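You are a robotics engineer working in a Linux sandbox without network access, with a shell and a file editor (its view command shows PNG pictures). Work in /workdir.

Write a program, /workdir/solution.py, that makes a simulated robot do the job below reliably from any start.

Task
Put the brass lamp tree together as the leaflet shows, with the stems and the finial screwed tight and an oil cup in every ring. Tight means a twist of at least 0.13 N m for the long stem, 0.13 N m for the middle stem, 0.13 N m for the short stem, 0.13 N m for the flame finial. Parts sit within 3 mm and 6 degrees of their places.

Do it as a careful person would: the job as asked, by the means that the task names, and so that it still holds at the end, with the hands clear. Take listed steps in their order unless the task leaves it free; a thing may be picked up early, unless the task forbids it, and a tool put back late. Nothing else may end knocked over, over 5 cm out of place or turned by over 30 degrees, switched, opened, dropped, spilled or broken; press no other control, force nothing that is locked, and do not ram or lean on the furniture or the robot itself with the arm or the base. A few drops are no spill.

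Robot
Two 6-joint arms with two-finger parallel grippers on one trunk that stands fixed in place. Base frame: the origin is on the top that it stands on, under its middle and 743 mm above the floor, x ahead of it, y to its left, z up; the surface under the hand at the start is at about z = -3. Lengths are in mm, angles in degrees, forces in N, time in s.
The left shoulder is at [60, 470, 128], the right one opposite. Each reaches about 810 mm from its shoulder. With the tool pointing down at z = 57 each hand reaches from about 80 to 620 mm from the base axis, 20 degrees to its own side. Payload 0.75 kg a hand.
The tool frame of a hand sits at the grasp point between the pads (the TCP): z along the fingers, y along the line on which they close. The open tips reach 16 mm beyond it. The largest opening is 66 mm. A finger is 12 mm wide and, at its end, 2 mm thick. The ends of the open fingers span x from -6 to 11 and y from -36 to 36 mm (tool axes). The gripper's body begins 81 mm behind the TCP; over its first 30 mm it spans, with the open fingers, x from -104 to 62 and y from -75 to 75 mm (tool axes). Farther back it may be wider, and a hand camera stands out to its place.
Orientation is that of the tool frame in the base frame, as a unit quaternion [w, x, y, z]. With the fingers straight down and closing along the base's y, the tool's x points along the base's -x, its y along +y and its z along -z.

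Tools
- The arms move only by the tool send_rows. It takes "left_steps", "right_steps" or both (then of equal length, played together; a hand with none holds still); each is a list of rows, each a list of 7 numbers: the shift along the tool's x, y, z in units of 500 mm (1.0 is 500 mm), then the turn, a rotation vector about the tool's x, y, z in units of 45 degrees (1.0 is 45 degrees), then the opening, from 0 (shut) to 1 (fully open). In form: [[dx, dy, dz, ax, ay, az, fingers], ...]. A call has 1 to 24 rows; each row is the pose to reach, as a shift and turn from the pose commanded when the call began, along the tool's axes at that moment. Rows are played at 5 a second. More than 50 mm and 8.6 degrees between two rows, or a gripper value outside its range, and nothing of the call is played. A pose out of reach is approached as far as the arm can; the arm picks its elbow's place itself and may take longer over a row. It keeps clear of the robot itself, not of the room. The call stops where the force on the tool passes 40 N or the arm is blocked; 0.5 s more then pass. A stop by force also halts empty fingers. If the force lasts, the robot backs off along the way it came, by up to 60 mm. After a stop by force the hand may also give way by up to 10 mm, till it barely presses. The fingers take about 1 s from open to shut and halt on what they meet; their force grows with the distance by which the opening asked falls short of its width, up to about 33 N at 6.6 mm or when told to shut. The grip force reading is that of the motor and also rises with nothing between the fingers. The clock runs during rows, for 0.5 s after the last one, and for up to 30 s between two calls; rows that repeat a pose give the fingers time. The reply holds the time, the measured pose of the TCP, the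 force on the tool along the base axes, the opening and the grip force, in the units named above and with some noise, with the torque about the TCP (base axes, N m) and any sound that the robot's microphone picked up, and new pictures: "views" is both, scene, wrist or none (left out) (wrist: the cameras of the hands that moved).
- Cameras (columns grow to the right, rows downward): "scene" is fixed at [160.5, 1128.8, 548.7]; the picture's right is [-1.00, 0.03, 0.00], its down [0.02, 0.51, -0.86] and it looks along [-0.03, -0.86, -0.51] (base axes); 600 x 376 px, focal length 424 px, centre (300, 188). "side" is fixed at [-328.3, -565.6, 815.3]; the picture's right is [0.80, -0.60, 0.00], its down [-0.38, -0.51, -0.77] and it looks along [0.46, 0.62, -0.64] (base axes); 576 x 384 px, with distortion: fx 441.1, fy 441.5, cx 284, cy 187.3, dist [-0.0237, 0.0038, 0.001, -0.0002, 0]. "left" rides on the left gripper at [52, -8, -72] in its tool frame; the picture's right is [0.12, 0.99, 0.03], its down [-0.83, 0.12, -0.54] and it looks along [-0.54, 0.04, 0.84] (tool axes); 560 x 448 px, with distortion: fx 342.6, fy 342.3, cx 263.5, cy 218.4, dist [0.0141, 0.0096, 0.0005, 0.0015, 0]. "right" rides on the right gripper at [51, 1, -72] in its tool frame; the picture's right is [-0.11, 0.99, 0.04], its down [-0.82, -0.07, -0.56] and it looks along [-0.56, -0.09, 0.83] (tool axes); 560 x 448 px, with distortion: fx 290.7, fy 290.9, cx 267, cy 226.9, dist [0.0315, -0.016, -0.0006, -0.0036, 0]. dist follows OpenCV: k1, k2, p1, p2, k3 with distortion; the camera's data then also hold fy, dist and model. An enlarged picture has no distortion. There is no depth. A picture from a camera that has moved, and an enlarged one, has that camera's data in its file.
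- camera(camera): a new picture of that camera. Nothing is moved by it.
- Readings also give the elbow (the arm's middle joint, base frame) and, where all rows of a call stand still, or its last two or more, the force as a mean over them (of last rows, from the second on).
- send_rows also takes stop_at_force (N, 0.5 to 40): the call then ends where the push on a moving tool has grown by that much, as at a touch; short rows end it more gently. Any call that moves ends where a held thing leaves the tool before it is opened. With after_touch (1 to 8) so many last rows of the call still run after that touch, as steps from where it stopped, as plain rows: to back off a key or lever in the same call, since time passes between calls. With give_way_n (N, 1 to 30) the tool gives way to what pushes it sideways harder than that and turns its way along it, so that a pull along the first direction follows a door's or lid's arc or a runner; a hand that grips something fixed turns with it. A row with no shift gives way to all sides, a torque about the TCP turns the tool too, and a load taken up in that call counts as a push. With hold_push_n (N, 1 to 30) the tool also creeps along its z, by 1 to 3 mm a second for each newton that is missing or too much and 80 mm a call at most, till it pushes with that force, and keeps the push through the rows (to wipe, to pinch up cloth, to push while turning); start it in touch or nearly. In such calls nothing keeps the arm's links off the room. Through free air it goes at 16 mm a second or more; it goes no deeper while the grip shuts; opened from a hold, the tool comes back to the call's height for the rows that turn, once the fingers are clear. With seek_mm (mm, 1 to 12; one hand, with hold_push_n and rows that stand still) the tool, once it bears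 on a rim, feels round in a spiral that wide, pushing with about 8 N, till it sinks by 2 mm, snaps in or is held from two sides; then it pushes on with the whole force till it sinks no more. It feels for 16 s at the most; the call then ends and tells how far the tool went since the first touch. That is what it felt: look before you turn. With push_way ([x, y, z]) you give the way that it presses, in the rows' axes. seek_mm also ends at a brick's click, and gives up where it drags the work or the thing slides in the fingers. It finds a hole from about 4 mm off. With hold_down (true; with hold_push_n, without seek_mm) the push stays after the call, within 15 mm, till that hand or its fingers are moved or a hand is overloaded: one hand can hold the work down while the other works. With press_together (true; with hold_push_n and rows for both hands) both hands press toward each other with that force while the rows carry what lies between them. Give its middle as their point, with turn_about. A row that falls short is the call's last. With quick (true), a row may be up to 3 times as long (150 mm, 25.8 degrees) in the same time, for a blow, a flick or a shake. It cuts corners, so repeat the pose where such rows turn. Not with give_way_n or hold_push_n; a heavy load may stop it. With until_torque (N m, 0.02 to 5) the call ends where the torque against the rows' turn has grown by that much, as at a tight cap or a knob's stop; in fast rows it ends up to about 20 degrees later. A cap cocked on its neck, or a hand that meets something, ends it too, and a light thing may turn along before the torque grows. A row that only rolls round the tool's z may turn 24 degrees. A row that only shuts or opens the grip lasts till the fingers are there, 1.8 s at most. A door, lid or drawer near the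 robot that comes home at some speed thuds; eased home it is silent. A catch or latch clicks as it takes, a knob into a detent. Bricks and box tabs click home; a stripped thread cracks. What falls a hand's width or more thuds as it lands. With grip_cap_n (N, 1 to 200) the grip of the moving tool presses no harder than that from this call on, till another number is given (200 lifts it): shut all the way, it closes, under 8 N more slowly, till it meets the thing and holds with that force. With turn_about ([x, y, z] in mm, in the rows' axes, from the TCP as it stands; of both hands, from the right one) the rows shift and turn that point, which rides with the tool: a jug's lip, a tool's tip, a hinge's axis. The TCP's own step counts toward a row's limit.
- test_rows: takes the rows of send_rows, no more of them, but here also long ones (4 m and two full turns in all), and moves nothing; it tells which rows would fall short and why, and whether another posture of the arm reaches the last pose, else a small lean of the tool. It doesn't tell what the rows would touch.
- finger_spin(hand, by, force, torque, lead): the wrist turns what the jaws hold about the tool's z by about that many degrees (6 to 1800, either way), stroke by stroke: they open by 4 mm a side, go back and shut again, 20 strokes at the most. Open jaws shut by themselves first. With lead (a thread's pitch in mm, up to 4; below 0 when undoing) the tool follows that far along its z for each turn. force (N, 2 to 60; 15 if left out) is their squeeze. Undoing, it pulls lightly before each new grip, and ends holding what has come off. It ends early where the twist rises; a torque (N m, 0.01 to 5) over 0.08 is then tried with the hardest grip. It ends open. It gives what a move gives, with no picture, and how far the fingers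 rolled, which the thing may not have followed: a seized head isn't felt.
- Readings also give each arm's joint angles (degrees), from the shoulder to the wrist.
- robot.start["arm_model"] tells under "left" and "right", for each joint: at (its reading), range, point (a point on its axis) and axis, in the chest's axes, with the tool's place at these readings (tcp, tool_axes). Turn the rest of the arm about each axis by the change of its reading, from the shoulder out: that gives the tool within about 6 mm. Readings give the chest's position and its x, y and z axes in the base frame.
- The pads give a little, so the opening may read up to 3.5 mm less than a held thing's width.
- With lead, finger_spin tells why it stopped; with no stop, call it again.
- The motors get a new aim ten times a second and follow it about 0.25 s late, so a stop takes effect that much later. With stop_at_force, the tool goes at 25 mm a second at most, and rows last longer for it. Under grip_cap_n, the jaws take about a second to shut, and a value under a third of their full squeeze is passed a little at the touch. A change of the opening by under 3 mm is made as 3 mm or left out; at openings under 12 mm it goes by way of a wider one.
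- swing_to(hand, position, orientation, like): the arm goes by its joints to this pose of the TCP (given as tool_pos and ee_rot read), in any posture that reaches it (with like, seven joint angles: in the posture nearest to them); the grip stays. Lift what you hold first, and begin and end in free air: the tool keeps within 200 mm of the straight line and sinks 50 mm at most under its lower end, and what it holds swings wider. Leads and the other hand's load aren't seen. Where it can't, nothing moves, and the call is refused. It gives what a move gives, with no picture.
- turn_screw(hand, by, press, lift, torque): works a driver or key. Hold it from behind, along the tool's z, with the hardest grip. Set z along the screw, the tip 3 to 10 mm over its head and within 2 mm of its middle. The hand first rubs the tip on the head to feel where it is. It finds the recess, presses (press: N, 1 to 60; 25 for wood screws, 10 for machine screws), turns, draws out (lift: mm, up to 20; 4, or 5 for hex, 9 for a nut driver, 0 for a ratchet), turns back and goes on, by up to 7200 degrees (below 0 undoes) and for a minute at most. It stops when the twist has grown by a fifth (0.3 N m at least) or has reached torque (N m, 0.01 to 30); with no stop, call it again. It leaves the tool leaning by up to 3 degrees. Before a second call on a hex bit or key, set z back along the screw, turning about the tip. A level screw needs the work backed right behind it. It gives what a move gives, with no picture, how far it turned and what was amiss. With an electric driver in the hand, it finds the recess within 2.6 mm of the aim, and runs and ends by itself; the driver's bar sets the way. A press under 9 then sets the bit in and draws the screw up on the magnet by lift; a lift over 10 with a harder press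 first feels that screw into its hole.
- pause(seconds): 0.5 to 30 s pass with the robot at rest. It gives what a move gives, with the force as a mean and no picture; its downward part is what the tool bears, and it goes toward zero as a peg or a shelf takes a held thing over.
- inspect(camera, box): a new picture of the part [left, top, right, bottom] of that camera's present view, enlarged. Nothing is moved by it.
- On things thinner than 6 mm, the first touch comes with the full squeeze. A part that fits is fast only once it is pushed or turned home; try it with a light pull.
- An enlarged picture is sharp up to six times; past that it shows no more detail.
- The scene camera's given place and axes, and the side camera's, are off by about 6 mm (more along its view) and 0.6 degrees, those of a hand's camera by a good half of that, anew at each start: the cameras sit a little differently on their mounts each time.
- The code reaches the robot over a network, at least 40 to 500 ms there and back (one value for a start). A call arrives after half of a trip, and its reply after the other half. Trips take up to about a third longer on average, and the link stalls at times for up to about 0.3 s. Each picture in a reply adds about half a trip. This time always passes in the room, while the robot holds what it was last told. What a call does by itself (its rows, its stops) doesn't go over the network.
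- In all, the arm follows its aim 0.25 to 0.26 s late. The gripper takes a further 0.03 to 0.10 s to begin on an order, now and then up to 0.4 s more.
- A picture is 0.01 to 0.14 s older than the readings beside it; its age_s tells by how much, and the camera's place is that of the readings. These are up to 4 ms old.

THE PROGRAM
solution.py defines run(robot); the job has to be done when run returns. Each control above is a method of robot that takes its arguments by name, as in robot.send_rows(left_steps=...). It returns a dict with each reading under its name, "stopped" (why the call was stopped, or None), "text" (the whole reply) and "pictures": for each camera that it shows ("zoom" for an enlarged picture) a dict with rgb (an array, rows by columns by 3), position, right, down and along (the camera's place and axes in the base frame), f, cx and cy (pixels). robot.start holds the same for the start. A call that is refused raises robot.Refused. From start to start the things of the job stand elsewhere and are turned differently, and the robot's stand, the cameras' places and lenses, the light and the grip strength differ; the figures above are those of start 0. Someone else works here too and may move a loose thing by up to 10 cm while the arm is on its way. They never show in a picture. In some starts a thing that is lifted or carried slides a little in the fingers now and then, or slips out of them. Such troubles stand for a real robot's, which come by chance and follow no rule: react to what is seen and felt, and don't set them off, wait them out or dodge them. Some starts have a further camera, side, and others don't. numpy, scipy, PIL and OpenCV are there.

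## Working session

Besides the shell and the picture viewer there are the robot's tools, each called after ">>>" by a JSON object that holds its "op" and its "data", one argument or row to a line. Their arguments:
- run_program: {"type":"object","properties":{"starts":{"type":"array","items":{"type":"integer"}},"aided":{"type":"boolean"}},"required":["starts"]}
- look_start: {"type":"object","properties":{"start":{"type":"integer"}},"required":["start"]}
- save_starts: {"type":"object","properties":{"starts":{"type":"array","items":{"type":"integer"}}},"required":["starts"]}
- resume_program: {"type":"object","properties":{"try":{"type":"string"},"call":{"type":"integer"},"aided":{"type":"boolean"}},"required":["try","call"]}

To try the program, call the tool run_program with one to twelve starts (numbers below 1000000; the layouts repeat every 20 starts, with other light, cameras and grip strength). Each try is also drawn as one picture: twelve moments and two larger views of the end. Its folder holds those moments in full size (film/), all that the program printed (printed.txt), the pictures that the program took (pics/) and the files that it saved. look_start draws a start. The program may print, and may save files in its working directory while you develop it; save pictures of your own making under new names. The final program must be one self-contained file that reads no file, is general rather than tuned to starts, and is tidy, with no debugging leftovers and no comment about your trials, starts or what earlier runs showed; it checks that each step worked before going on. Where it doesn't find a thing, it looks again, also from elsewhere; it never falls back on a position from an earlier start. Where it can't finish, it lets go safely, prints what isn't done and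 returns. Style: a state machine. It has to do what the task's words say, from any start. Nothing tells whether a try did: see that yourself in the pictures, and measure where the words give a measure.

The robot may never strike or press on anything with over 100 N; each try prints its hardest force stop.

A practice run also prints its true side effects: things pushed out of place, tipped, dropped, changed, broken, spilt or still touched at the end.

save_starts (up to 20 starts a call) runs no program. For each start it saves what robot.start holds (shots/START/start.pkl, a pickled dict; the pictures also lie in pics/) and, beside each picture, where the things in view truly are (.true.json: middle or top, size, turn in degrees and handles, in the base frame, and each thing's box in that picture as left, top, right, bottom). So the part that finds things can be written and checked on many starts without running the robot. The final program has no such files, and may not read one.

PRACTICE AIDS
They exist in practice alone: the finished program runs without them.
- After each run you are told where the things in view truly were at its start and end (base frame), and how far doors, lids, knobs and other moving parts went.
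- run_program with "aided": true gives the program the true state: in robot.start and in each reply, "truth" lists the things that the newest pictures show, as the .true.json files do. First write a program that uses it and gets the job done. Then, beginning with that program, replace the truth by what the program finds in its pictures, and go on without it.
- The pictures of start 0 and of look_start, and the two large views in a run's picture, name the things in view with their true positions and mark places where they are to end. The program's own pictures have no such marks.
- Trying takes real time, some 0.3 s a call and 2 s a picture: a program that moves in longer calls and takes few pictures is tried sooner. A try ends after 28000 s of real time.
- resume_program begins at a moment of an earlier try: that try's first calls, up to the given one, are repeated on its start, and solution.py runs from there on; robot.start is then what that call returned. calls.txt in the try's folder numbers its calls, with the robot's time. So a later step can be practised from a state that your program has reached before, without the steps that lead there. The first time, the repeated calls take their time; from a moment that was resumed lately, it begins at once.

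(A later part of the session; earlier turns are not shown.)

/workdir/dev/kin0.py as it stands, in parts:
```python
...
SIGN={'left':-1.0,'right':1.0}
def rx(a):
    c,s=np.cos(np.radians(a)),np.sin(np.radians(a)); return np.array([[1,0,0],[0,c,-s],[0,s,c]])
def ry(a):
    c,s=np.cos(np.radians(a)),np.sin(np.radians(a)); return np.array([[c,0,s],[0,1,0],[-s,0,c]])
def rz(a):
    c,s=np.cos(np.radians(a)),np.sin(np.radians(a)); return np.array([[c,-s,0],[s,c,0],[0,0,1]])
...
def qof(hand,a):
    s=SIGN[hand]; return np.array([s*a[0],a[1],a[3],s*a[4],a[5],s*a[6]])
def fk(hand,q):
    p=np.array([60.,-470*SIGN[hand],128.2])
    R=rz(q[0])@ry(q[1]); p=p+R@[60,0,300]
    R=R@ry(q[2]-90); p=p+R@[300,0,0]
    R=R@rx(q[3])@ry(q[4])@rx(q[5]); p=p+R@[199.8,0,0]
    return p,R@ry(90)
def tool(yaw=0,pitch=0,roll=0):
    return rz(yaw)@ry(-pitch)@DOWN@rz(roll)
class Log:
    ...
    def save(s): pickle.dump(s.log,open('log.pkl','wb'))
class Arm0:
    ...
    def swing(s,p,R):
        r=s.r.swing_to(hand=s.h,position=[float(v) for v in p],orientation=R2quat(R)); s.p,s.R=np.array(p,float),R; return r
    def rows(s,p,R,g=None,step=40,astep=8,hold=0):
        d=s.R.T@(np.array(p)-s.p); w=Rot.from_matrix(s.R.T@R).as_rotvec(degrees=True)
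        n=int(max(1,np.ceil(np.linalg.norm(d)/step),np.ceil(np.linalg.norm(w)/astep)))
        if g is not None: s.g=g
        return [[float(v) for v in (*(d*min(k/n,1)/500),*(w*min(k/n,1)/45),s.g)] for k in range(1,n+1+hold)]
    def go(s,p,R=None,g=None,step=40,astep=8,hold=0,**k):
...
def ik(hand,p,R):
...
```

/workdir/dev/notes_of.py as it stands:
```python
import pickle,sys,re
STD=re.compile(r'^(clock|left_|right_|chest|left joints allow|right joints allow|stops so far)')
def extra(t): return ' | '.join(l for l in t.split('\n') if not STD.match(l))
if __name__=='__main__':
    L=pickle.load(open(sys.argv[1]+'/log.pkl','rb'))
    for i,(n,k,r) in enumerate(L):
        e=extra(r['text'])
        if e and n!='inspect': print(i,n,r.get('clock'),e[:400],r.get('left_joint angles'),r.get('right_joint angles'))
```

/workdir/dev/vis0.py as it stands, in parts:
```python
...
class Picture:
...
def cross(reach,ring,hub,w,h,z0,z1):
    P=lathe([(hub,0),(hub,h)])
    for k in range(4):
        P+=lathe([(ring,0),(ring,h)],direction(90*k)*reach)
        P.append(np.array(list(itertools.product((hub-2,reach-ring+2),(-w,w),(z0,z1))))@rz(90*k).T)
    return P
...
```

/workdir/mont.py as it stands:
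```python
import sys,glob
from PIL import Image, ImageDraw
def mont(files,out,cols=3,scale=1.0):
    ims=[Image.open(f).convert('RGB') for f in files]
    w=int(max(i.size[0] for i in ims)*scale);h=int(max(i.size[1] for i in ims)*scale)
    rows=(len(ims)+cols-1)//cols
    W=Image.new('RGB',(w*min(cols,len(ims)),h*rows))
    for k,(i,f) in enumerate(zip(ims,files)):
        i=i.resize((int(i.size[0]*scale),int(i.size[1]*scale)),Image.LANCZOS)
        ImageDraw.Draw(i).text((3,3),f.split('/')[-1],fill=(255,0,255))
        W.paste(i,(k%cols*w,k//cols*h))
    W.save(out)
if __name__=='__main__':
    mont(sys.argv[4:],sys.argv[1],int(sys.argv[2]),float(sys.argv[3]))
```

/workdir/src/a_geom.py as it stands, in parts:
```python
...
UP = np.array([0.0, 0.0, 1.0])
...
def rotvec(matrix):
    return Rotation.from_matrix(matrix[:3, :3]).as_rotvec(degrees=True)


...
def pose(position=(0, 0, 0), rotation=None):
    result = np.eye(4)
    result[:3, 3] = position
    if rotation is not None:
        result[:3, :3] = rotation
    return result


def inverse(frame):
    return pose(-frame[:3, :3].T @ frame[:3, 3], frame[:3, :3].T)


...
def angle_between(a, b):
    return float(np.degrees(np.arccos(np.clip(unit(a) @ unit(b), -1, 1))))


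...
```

View /tmp/a.png

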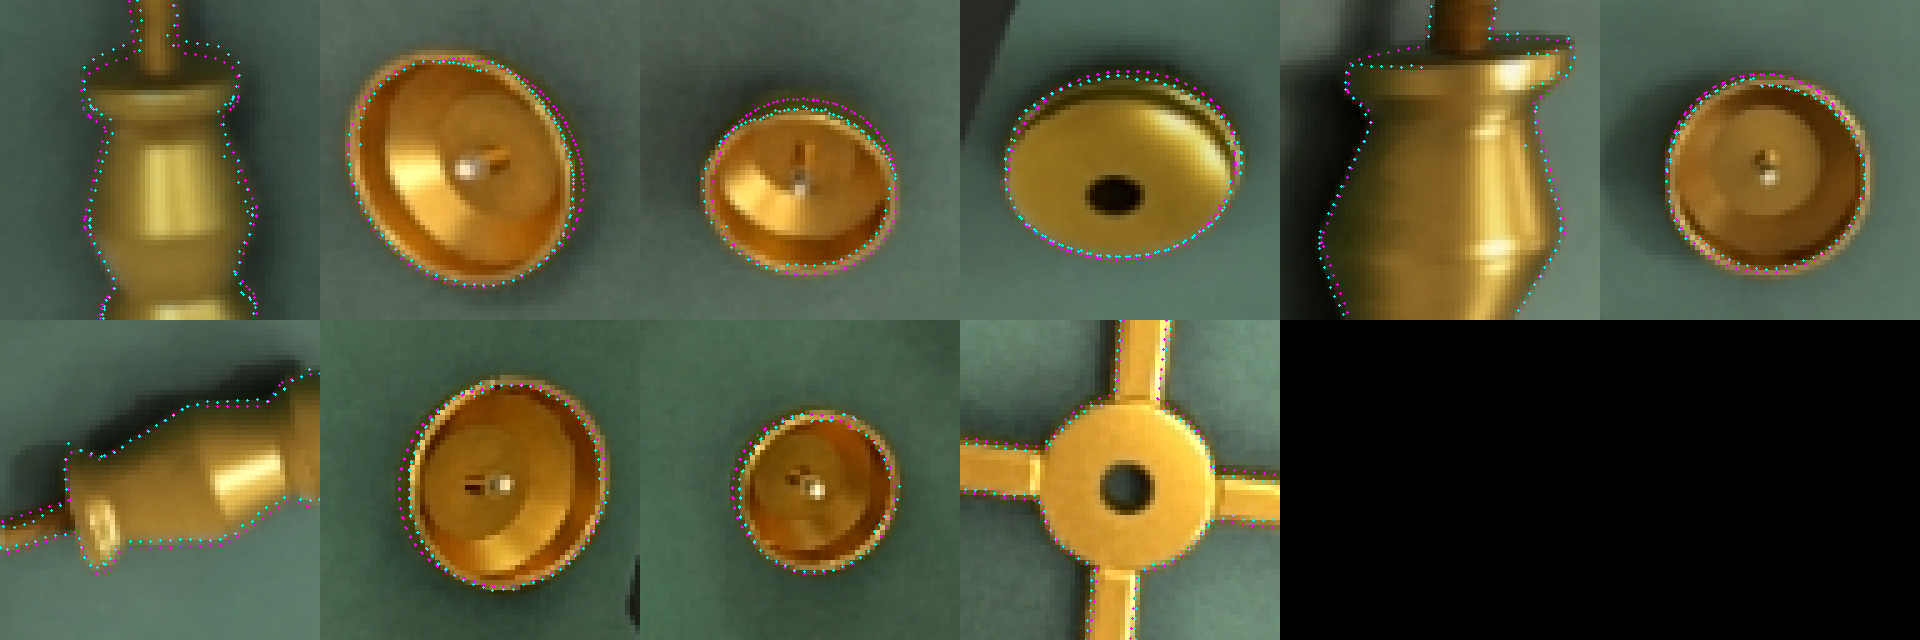

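```bash
cd /workdir/dev && cat > lag.py <<'E'
from kin0 import *
np.set_printoptions(linewidth=200,suppress=True)
def grav(q):
    r=np.radians(q); a=(60*np.cos(r[1])+300*np.sin(r[1]))/300; b=np.sin(r[1]+r[2])
    Rf=ry(q[1]+q[2]-90); Rw=Rf@rx(q[3]); Rt=Rw@ry(q[4])@rx(q[5])
    mz=np.cross(Rt[:,0],[0,0,-1]); mx=np.cross(Rt[:,2],[0,0,-1])
    return [[1],[a,b,mz[1]],[b,mz[1]],[mz@Rf[:,0],mx@Rf[:,0]],[mz@Rw[:,1],mx@Rw[:,1]],[mx@Rt[:,0]]]
def jac(h,q):
    p,R=fk(h,q);J=[]
    for i in range(6):
        d=q.copy();d[i]+=.01;p2,R2=fk(h,d);J.append(np.r_[(p2-p)/1000,Rot.from_matrix(R2@R.T).as_rotvec()]/np.radians(.01))
    return np.array(J)
for run,h in (('003_start0','right'),('003_start5','right'),('003_start12','right'),('004_start0','left')):
    L=pickle.load(open(f'../runs/{run}/log.pkl','rb')); D=[];prev=None
    for n,k,r in L:
        if h+'_joint angles' not in r: continue
        q=qof(h,r[h+'_joint angles'])
        if r.get('cmd',[0])[0]==h:
            _,p,R=r['cmd']; qc=ik(h,p,R); rows=np.array(k[h+'_steps'])
            R0=R@Rot.from_rotvec(rows[-1,3:6]*45,degrees=True).as_matrix().T
            qb=ik(h,p-R0@rows[-1,:3]*500*.1,R0@Rot.from_rotvec(rows[-1,3:6]*45*.9,degrees=True).as_matrix())
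            D.append((q,qc,qc-qb,q-prev,jac(h,q)@np.r_[r[h+'_contact_force'],r[h+'_wrist_torque']]))
        prev=q
    print(run)
    for j in range(6):
        S=[d for d in D if abs(d[2][j])>.4]
        A=np.array([[np.sign(d[2][j])]+grav(d[0])[j] for d in S]);b=np.array([d[1][j]-d[0][j] for d in S])
        x=np.linalg.lstsq(A,b,rcond=None)[0]
        A2=np.array([[d[4][j]]+grav(d[0])[j] for d in D]);b2=np.array([d[1][j]-d[0][j] for d in D]);x2=np.linalg.lstsq(A2,b2,rcond=None)[0]
        print(j,len(S),x.round(3),'rms %.3f'%np.std(A@x-b),'| by torque',x2.round(3),'rms %.3f'%np.std(A2@x2-b2))
    if run=='003_start12':
        for d in D[22:52]: print((d[1]-D[22][1]).round(2),(d[0]-D[22][0]).round(1),(d[1]-d[0]).round(2))
E
python3 lag.py
```

```text
003_start0
0 23 [0.219 0.026] rms 0.143 | by torque [-0.344  0.03 ] rms 0.201
1 19 [ 0.551 -0.681 -0.674 -0.167] rms 0.136 | by torque [ 0.121 -0.025 -1.308 -1.317] rms 0.386
2 23 [ 0.52  -0.493 -0.071] rms 0.173 | by torque [-0.16  -0.432 -0.256] rms 0.162
3 10 [ 0.097 -0.503 -0.119] rms 0.126 | by torque [-0.328 -0.721 -0.148] rms 0.121
4 22 [ 0.157 -0.172 -0.042] rms 0.094 | by torque [ 0.038 -0.571 -0.147] rms 0.112
5 21 [0.339 0.408] rms 0.145 | by torque [-1.72  -4.428] rms 0.139
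003_start5
0 23 [0.295 0.075] rms 0.217 | by torque [-0.587 -0.004] rms 0.222
1 19 [ 0.48  -0.547 -0.756 -0.41 ] rms 0.204 | by torque [ 0.203  0.153 -1.191 -0.624] rms 0.310
2 23 [ 0.472 -0.439 -0.131] rms 0.294 | by torque [-0.147 -0.49  -0.653] rms 0.227
3 10 [ 0.082 -0.592 -0.104] rms 0.137 | by torque [ 0.008 -0.517 -0.038] rms 0.088
4 22 [ 0.071 -0.228 -0.099] rms 0.204 | by torque [ 0.003 -0.2   -0.07 ] rms 0.169
5 21 [0.322 2.293] rms 0.230 | by torque [-2.363 -3.113] rms 0.175
003_start12
0 23 [ 0.313 -0.026] rms 0.163 | by torque [-0.507  0.033] rms 0.249
1 19 [ 0.578 -0.892 -0.747 -0.934] rms 0.195 | by torque [ 0.135  0.1   -1.236 -1.057] rms 0.374
2 23 [ 0.42  -0.382  0.551] rms 0.310 | by torque [-0.136 -0.496 -0.21 ] rms 0.254
3 10 [ 0.17  -0.493 -0.154] rms 0.117 | by torque [-0.143 -1.229 -0.202] rms 0.102
4 22 [ 0.091 -0.284 -0.07 ] rms 0.217 | by torque [-0.007 -0.322 -0.053] rms 0.188
5 21 [ 0.326 -2.712] rms 0.228 | by torque [-2.072 -7.469] rms 0.219
[0. 0. 0. 0. 0. 0.] [0. 0. 0. 0. 0. 0.] [-0.11 -1.26 -0.16 -0.1   0.02  0.69]
[-0.13  0.1  -0.13 -0.    0.03 -0.13] [0.  0.  0.1 0.  0.  0. ] [-0.23 -1.16 -0.38 -0.1   0.05  0.57]
[-0.26  0.19 -0.25 -0.    0.06 -0.26] [ 0.   0.   0.1  0.  -0.1  0.1] [-0.36 -1.07 -0.51 -0.1   0.18  0.34]
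[-0.38  0.29 -0.38 -0.    0.09 -0.38] [-0.1  0.   0.1  0.   0.   0.1] [-0.39 -0.97 -0.64 -0.1   0.11  0.21]
[-0.51  0.39 -0.5  -0.    0.12 -0.51] [-0.3  0.   0.1  0.   0.   0.1] [-0.32 -0.87 -0.76 -0.1   0.14  0.08]
[-0.64  0.49 -0.63 -0.    0.15 -0.64] [-0.5  0.   0.1  0.   0.   0. ] [-0.24 -0.77 -0.89 -0.1   0.17  0.06]
[-0.77  0.59 -0.76 -0.    0.18 -0.77] [-0.7  0.   0.   0.   0.1 -0.2] [-0.17 -0.68 -0.92 -0.1   0.1   0.13]
[-0.64  0.49 -0.63 -0.    0.15 -0.64] [-0.7  0.   0.   0.   0.1 -0.2] [-0.04 -0.77 -0.79 -0.1   0.07  0.26]
[-0.51  0.39 -0.5  -0.    0.12 -0.51] [-0.7  0.   0.   0.   0.1 -0.2] [ 0.08 -0.87 -0.66 -0.1   0.04  0.38]
[-0.38  0.29 -0.38 -0.    0.09 -0.38] [-0.7  0.   0.   0.   0.1 -0.2] [ 0.21 -0.97 -0.54 -0.1   0.01  0.51]
[-0.26  0.19 -0.25 -0.    0.06 -0.26] [-0.7  0.   0.   0.   0.1 -0.2] [ 0.34 -1.07 -0.41 -0.1  -0.02  0.64]
[-0.13  0.1  -0.13 -0.    0.03 -0.13] [-0.7  0.   0.   0.   0.1  0.1] [ 0.47 -1.16 -0.28 -0.1  -0.05  0.47]
[0. 0. 0. 0. 0. 0.] [-0.6  0.   0.   0.   0.1  0.2] [ 0.49 -1.26 -0.16 -0.1  -0.08  0.49]
[ 0.13 -0.1   0.12  0.   -0.03  0.13] [-0.5  0.   0.   0.   0.1  0.3] [ 0.52 -1.36 -0.03 -0.1  -0.11  0.52]
[ 0.26 -0.19  0.25  0.   -0.06  0.26] [-0.2  0.   0.2  0.   0.   0.5] [ 0.35 -1.45 -0.11 -0.1  -0.04  0.45]
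[ 0.34 -0.04  0.05  0.   -0.01  0.34] [-0.2  0.   0.2  0.   0.   0.6] [ 0.43 -1.3  -0.31 -0.1   0.01  0.43]
[ 0.42  0.12 -0.15  0.    0.03  0.42] [-0.2  0.   0.2  0.   0.   0.6] [ 0.51 -1.14 -0.51 -0.1   0.05  0.51]
[ 0.5   0.27 -0.35  0.    0.08  0.5 ] [-0.1  0.   0.2  0.   0.2  0.7] [ 0.49 -0.99 -0.71 -0.1  -0.1   0.49]
[ 0.58  0.43 -0.56  0.    0.13  0.58] [0.1 0.  0.2 0.  0.2 0.8] [ 0.37 -0.83 -0.91 -0.1  -0.05  0.47]
[ 0.65  0.58 -0.76  0.    0.18  0.65] [0.1 0.  0.2 0.  0.2 0.8] [ 0.45 -0.68 -1.12 -0.1  -0.01  0.55]
[ 0.73  0.74 -0.96  0.    0.22  0.73] [0.1 0.  0.  0.  0.2 0.9] [ 0.53 -0.52 -1.12 -0.1   0.04  0.53]
[ 0.65  0.58 -0.76  0.    0.18  0.65] [0.1 0.  0.  0.  0.2 0.9] [ 0.45 -0.68 -0.92 -0.1  -0.01  0.45]
[ 0.58  0.43 -0.56  0.    0.13  0.58] [0.1 0.  0.  0.  0.2 0.9] [ 0.37 -0.83 -0.71 -0.1  -0.05  0.37]
[ 0.5   0.27 -0.35  0.    0.08  0.5 ] [0.1 0.  0.  0.  0.1 0.9] [ 0.29 -0.99 -0.51 -0.1   0.    0.29]
[ 0.42  0.12 -0.15  0.    0.03  0.42] [0.1 0.  0.  0.  0.  0.9] [ 0.21 -1.14 -0.31 -0.1   0.05  0.21]
[ 0.34 -0.04  0.05  0.   -0.01  0.34] [0.1 0.  0.  0.  0.  0.9] [ 0.13 -1.3  -0.11 -0.1   0.01  0.13]
[ 0.26 -0.19  0.25  0.   -0.06  0.26] [0.1 0.  0.  0.  0.  0.9] [ 0.05 -1.45  0.09 -0.1  -0.04  0.05]
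[ 0.18 -0.35  0.45  0.   -0.1   0.18] [0.1 0.  0.  0.  0.  0.8] [-0.03 -1.61  0.29 -0.1  -0.08  0.07]
[ 0.1  -0.5   0.65  0.   -0.15  0.1 ] [ 0.2 -0.1  0.3  0.  -0.1  0.7] [-0.21 -1.66  0.19 -0.1  -0.03  0.09]
[ 0.1  -0.55  0.51  0.    0.04  0.1 ] [ 0.2 -0.2  0.4  0.   0.   0.7] [-0.21 -1.61 -0.05 -0.1   0.06  0.09]
004_start0Traceback (most recent call last):
  File "/workdir/dev/lag.py", line 28, in <module>
    x=np.linalg.lstsq(A,b,rcond=None)[0]
      ~~~~~~~~~~~~~~~^^^^^^^^^^^^^^^^
    _assert_2d(a, b)
    ~~~~~~~~~~^^^^^^
    raise LinAlgError('%d-dimensional array given. Array must be '
            'two-dimensional' % a.ndim)
numpy.linalg.LinAlgError: 1-dimensional array given. Array must be two-dimensional
```

```bash
cd /workdir/dev
cat > fkfit.py <<'E'
from vis0 import *
from scipy.optimize import least_squares
def fk(h,q,e):
    p=np.array([60.+e[0],(470+e[1]) if h=='left' else -470-e[1],128+e[2]])
    R=rz(q[0])@ry(q[1]); p=p+R@[60+e[3],0,300+e[4]]
    R=R@ry(q[2]-90); p=p+R@[300+e[5],0,0]
    R=R@rx(q[3])@ry(q[4])@rx(q[5]); p=p+R@[199.8+e[6],e[7],e[8]]
    return pose(p,R@ry(90))
D=[]
for s in (0,5,12):
    for n,k,r in pickle.load(open(f'../runs/003_start{s}/log.pkl','rb'))[1:]:
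        for h,d in r.get('pictures',{}).items():
            a=r[h+'_joint angles']; sg=1 if h=='right' else -1
            D.append((h,np.array([sg*a[0],a[1],a[3],sg*a[4],a[5],sg*a[6]]),np.array(r[h+'_tool_pos']),Picture(d).given,s))
r=least_squares(lambda e:np.concatenate([fk(h,q,e)[:3,3]-p for h,q,p,_,_ in D]),np.zeros(9)); print(r.x.round(2),r.fun.std())
for s in (0,5,12):
  for hh in ('left','right'):
    M=[inverse(pose(p,fk(h,q,r.x)[:3,:3]))@C for h,q,p,C,ss in D if h==hh and ss==s]
    print(np.mean([m[:3,3] for m in M],0).round(2),np.std([m[:3,3] for m in M],0).round(2),np.std([rotvec(inverse(M[0])@m) for m in M],0).round(3))
for s in range(20):
    d=pickle.load(open(f'../shots/{s}/start.pkl','rb')); o=[]
    for h in ('left','right'):
        q=d[h+'_ee_rot']; m=inverse(pose(d[h+'_tool_pos'],Rotation.from_quat(q[1:]+q[:1]).as_matrix()))@Picture(d['pictures'][h]).given
        o.append((m[:3,3].round().astype(int).tolist(),round(angle_between(m[:3,2],UP))))
    print(o,end=' ')
print(np.array(d['arm_model']['left']['at'])/0.087890625,np.array(d['arm_model']['right']['at'])/0.087890625)
E
python3 fkfit.py
cat > e3.py <<'E'
def run(robot):
    robot=Log(robot)
    try: main(robot)
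    finally: robot.save()
def z(robot,cam,P,rad):
    pc=robot.start['pictures'][cam]
    d=np.array(P)-pc['position']; z=d@pc['along']; u=pc['cx']+pc['f']*(d@pc['right'])/z; v=pc['cy']+pc['f']*(d@pc['down'])/z; k=pc['f']*rad/z
    robot.inspect(camera=cam,box=[int(max(0,u-k)),int(max(0,v-k)),int(u+k),int(min(376,v+k))])
def main(robot):
    A={h:Arm0(robot,h) for h in SIGN}
    for h in SIGN: A[h].swing([330,-SIGN[h]*400,240],tool())
    A['left'].swing([230,200,300],tool(-90,57))
    a=A['right']
    for yaw,g in ((0,1),(90,1),(90,.4),(180,0)):
        a.go([230,-250,240],tool(yaw),g=g,hold=3)
        robot.inspect(camera='left',box=[140,120,390,320])
        robot.inspect(camera='left',box=[215,135,315,215])
    A['left'].swing([300,330,200],tool(-130,57)); robot.camera(camera='left')
    A['left'].swing([250,300,300],tool(-40,30)); robot.camera(camera='left')
    A['right'].swing([250,-150,300],tool(30,30)); a.go(a.p,g=1,hold=4,views='wrist')
    for b in ([100,60,330,240],[230,60,460,240],[100,200,330,380],[230,200,460,380]): robot.inspect(camera='right',box=b)
E
cat kin0.py e3.py > ../solution.py
```

```text
[ 0.04 -0.04 -0.03 -0.48 -0.05 -0.05 -0.17 -0.    0.05] 0.2197209607256981
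[ 52.43  -8.63 -71.58] [0.17 0.21 0.17] [0.059 0.041 0.037]
[ 51.07   0.71 -71.95] [0.18 0.16 0.16] [0.04  0.046 0.042]
[ 53.56  -1.67 -73.45] [0.17 0.16 0.14] [0.043 0.036 0.045]
[ 49.83   5.75 -69.15] [0.19 0.16 0.13] [0.04  0.042 0.046]
[ 46.27  -8.27 -71.47] [0.13 0.14 0.15] [0.043 0.041 0.038]
[ 52.06   6.84 -73.19] [0.15 0.14 0.17] [0.045 0.058 0.03 ]
[([52, -9, -72], 33), ([51, 1, -72], 34)] [([49, -5, -72], 32), ([52, 6, -68], 38)] [([52, -4, -70], 31), ([52, 4, -71], 32)] [([47, 2, -73], 33), ([53, 0, -69], 37)] [([48, -8, -73], 34), ([53, -1, -73], 38)] [([54, -2, -73], 31), ([50, 6, -69], 40)] [([55, -9, -74], 34), ([49, -1, -72], 38)] [([51, -5, -69], 36), ([45, 7, -69], 38)] [([46, -2, -70], 35), ([54, -1, -72], 33)] [([48, -2, -68], 37), ([52, 6, -72], 36)] [([50, 3, -72], 31), ([46, 0, -70], 32)] [([50, -8, -69], 31), ([50, 7, -69], 39)] [([46, -8, -72], 35), ([52, 7, -73], 31)] [([48, 0, -73], 37), ([47, 5, -74], 32)] [([56, -6, -72], 37), ([54, 4, -70], 32)] [([50, 3, -71], 34), ([54, 5, -72], 39)] [([53, 2, -73], 31), ([50, 6, -70], 36)] [([49, 1, -70], 35), ([52, 3, -68], 36)] [([46, -4, -69], 32), ([55, -2, -73], 34)] [([50, -1, -69], 35), ([54, 2, -71], 32)] [7.24423111e+02 4.23480889e+02 0.00000000e+00 4.22229333e+02
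 9.10222222e-01 1.21969778e+03 7.17824000e+02] [ 4.18019556e+02 -8.84053333e+01  0.00000000e+00  9.47655111e+02
  5.68888889e-01  1.20035556e+03  4.16768000e+02]
```

>>> {"op": "run_program", "data": {
  "starts": [0]
}}

```text
start 0: the program ran to its end; ended at 36 s after 25 calls; force stops 0; side effects: none; picture: runs/005_start0/film.png
truly, at the start (base frame, mm): lamp foot middle [239.0, 145.0, 35.0], turned -100.0 degrees; drip dish middle [218.0, 295.0, 5.0], turned -81.0 degrees; lamp collar middle [70.0, -115.0, 5.0], turned 73.0 degrees; large lamp cross middle [278.0, 475.0, 3.0], turned -111.0 degrees; large oil cup middle [152.0, 635.0, 11.0], turned 38.0 degrees; large oil cup middle [253.0, -220.0, 11.0], turned -114.0 degrees; large oil cup middle [416.0, 515.0, 11.0], turned -126.0 degrees; large oil cup middle [366.0, -55.0, 11.0], turned -13.0 degrees; small lamp cross middle [238.0, -21.0, 3.0], turned -30.0 degrees; small oil cup middle [377.0, -304.0, 11.0], turned -123.0 degrees; small oil cup middle [427.0, 142.0, 11.0], turned 165.0 degrees; small oil cup middle [372.0, -176.0, 11.0], turned 172.0 degrees; small oil cup middle [315.0, -289.0, 11.0], turned -38.0 degrees; crown dish middle [137.0, -196.0, 3.0], turned 41.0 degrees; long stem middle [460.0, -185.0, 14.0], turned -160.0 degrees; middle stem middle [429.0, 246.0, 12.0], turned 171.0 degrees
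truly, at the end (base frame, mm): lamp foot middle [239.0, 145.0, 35.0], turned -100.0 degrees; drip dish middle [218.0, 295.0, 5.0], turned -81.0 degrees; lamp collar middle [70.0, -115.0, 5.0], turned 73.0 degrees; large lamp cross middle [278.0, 475.0, 3.0], turned -111.0 degrees; large oil cup middle [152.0, 635.0, 11.0], turned 38.0 degrees; large oil cup middle [253.0, -220.0, 11.0], turned -114.0 degrees; large oil cup middle [416.0, 515.0, 11.0], turned -126.0 degrees; large oil cup middle [366.0, -55.0, 11.0], turned -13.0 degrees; small lamp cross middle [238.0, -21.0, 3.0], turned -30.0 degrees; small oil cup middle [377.0, -304.0, 11.0], turned -123.0 degrees; small oil cup middle [427.0, 142.0, 11.0], turned 165.0 degrees; small oil cup middle [372.0, -176.0, 11.0], turned 172.0 degrees; small oil cup middle [315.0, -289.0, 11.0], turned -38.0 degrees; crown dish middle [137.0, -196.0, 3.0], turned 41.0 degrees; long stem middle [460.0, -185.0, 14.0], turned -160.0 degrees; middle stem middle [429.0, 246.0, 12.0], turned 171.0 degrees
```

```bash
cd /workdir && python3 dev/notes_of.py runs/005_start0; python3 mont.py /tmp/a.png 4 0.8 $(ls runs/005_start0/pics/*.png | grep -v /000_)
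```

```text
17 camera None taken None None
19 camera None taken None None
```

View /tmp/a.png

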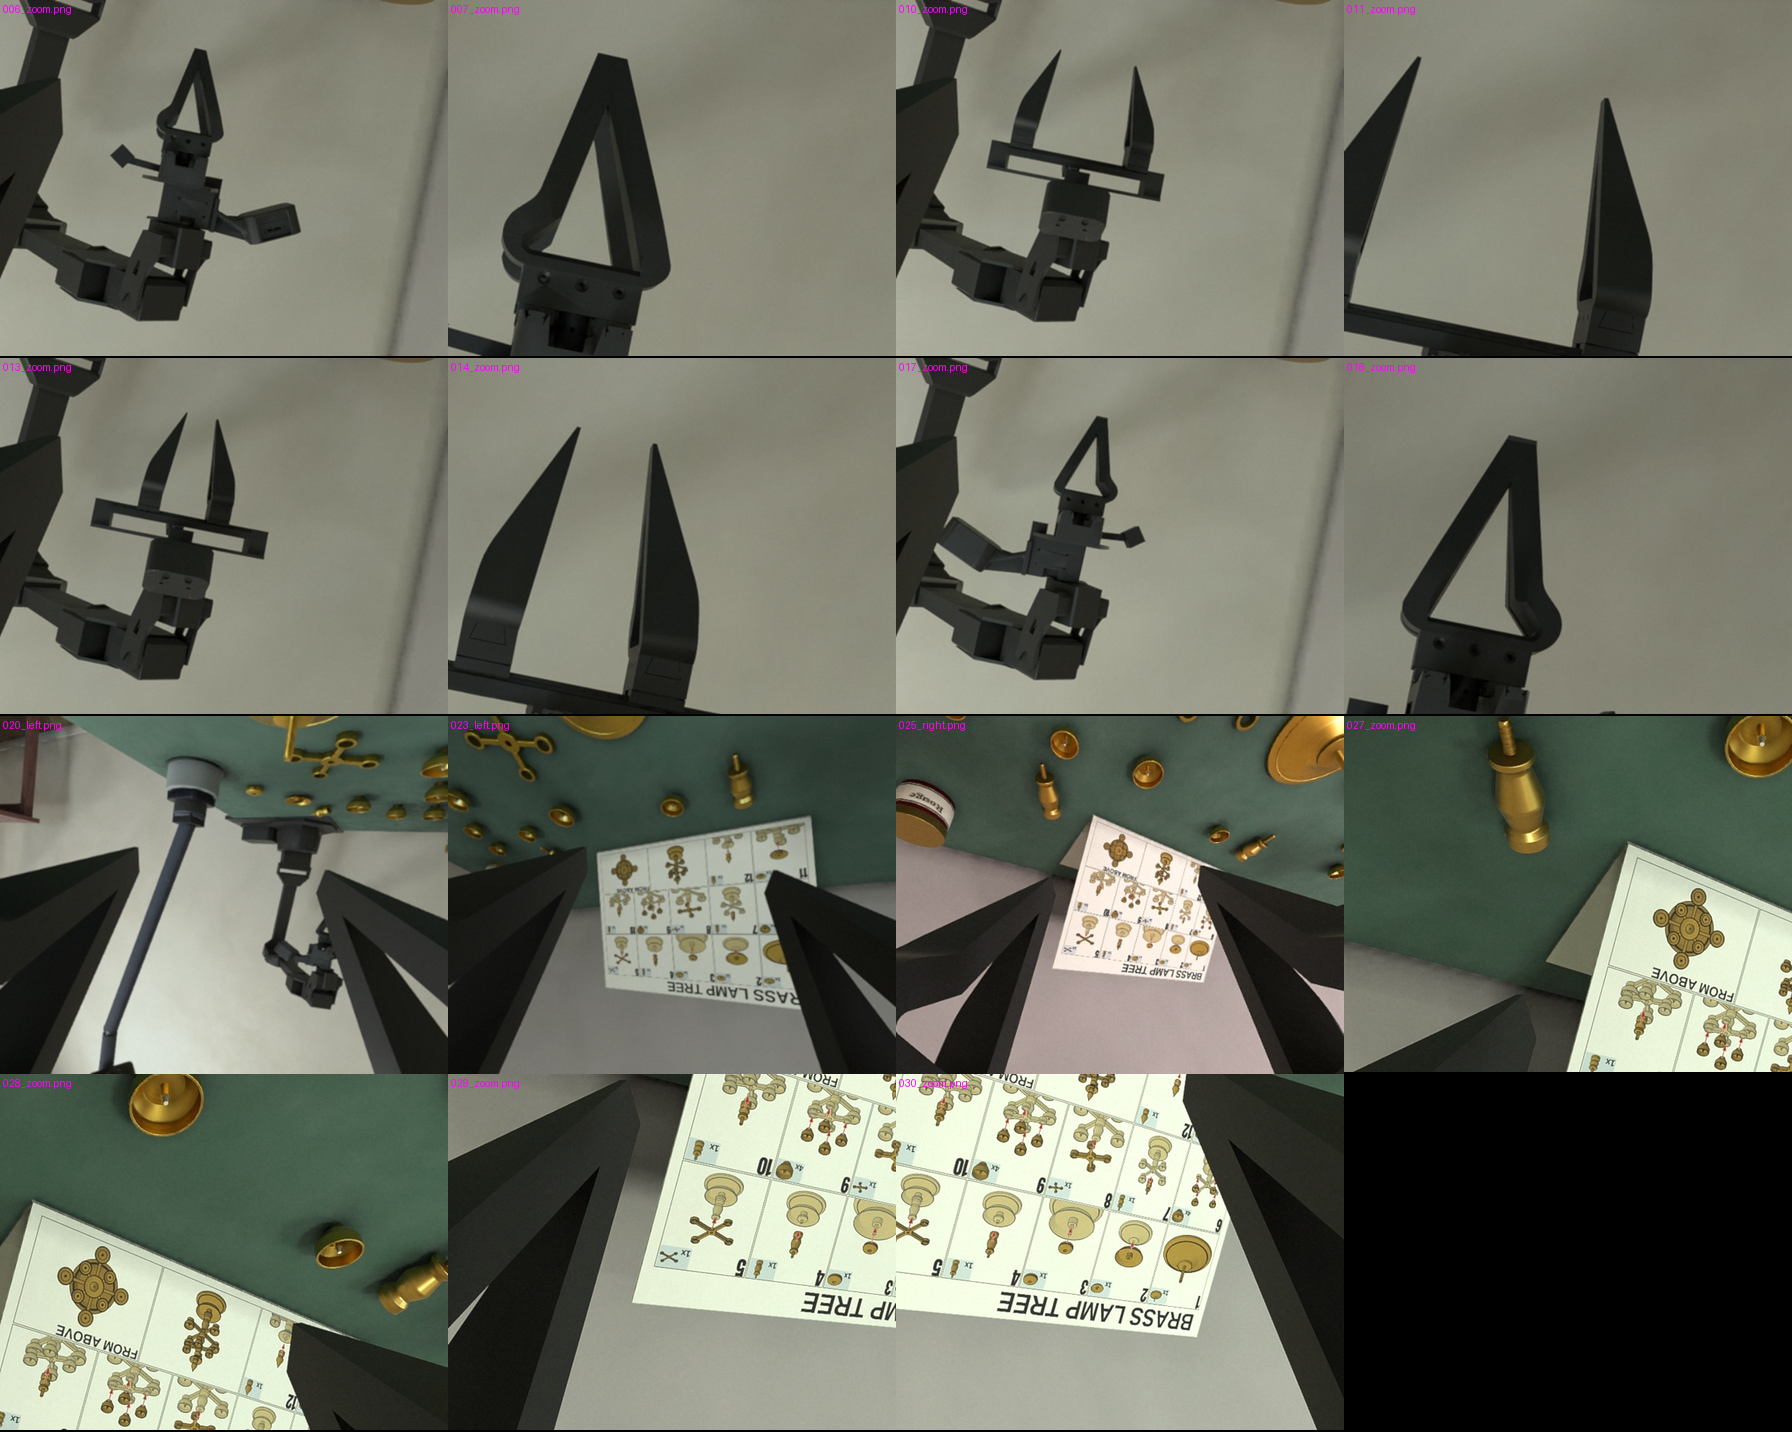

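```bash
cd /workdir && ls && ls dev src runs && cat src/a_geom.py && cat tr.py
```

```text
dev
mont.py
pics
runs
shots
solution.py
src
start0
tr.py
dev:
campose.py
e1.py
e2.py
e3.py
edgeview.py
errfit.py
fitprof.py
fkfit.py
kin0.py
lag.py
notes_of.py
vis0.py

runs:
002_start0
003_start0
003_start12
003_start5
004_start0
005_start0

src:
a_geom.py
import itertools
import re

import cv2
import numpy as np
from scipy.optimize import linear_sum_assignment
from scipy.spatial.transform import Rotation

# --------------------------------------------------------------------------------------
# Geometry: poses are 4 x 4 matrices, lengths in mm, angles in degrees
# --------------------------------------------------------------------------------------

UP = np.array([0.0, 0.0, 1.0])
norm = np.linalg.norm


def rot(vector):
    """Rotation matrix of a rotation vector."""
    return cv2.Rodrigues(np.radians(np.asarray(vector, float)))[0]


def rotvec(matrix):
    return Rotation.from_matrix(matrix[:3, :3]).as_rotvec(degrees=True)


def rx(angle):
    return rot([angle, 0, 0])


def ry(angle):
    return rot([0, angle, 0])


def rz(angle):
    return rot([0, 0, angle])


def pose(position=(0, 0, 0), rotation=None):
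    result = np.eye(4)
    result[:3, 3] = position
    if rotation is not None:
        result[:3, :3] = rotation
    return result


def inverse(frame):
    return pose(-frame[:3, :3].T @ frame[:3, 3], frame[:3, :3].T)


def apply(frame, points):
    return np.asarray(points, float) @ frame[:3, :3].T + frame[:3, 3]


def shifted(frame, shift):
    return pose(frame[:3, 3] + shift, frame[:3, :3])


def unit(vector):
    return np.asarray(vector, float) / max(norm(vector), 1e-9)


def wrap(angle, period=360.0):
    return (angle + period / 2) % period - period / 2


def heading(vector):
    return float(np.degrees(np.arctan2(vector[1], vector[0])))


def direction(angle):
    return rz(angle)[:, 0]


def angle_between(a, b):
    return float(np.degrees(np.arccos(np.clip(unit(a) @ unit(b), -1, 1))))


def turn_onto(a, b):
    """The shortest rotation that takes direction a to direction b."""
    return rot(unit(np.cross(a, b)) * angle_between(a, b))


def circle(radius, z=0.0, centre=(0.0, 0.0), count=48):
    angles = np.linspace(0, 2 * np.pi, count, endpoint=False)
    return np.column_stack([centre[0] + radius * np.cos(angles),
                            centre[1] + radius * np.sin(angles), np.full(count, float(z))])


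import json,glob,sys
def things(s):
    T={}
    for f in glob.glob(f'shots/{s}/pics/*.true.json'):
        for t in json.load(open(f))['things']:
            T[(t['name'],tuple(t.get('centre',[])))]=t
    return sorted(T.values(),key=lambda t:t['name'])
if __name__=='__main__':
    for s in sys.argv[1:]:
        print('---',s)
        for t in things(s): print({k:v for k,v in t.items() if k!='box'})
```

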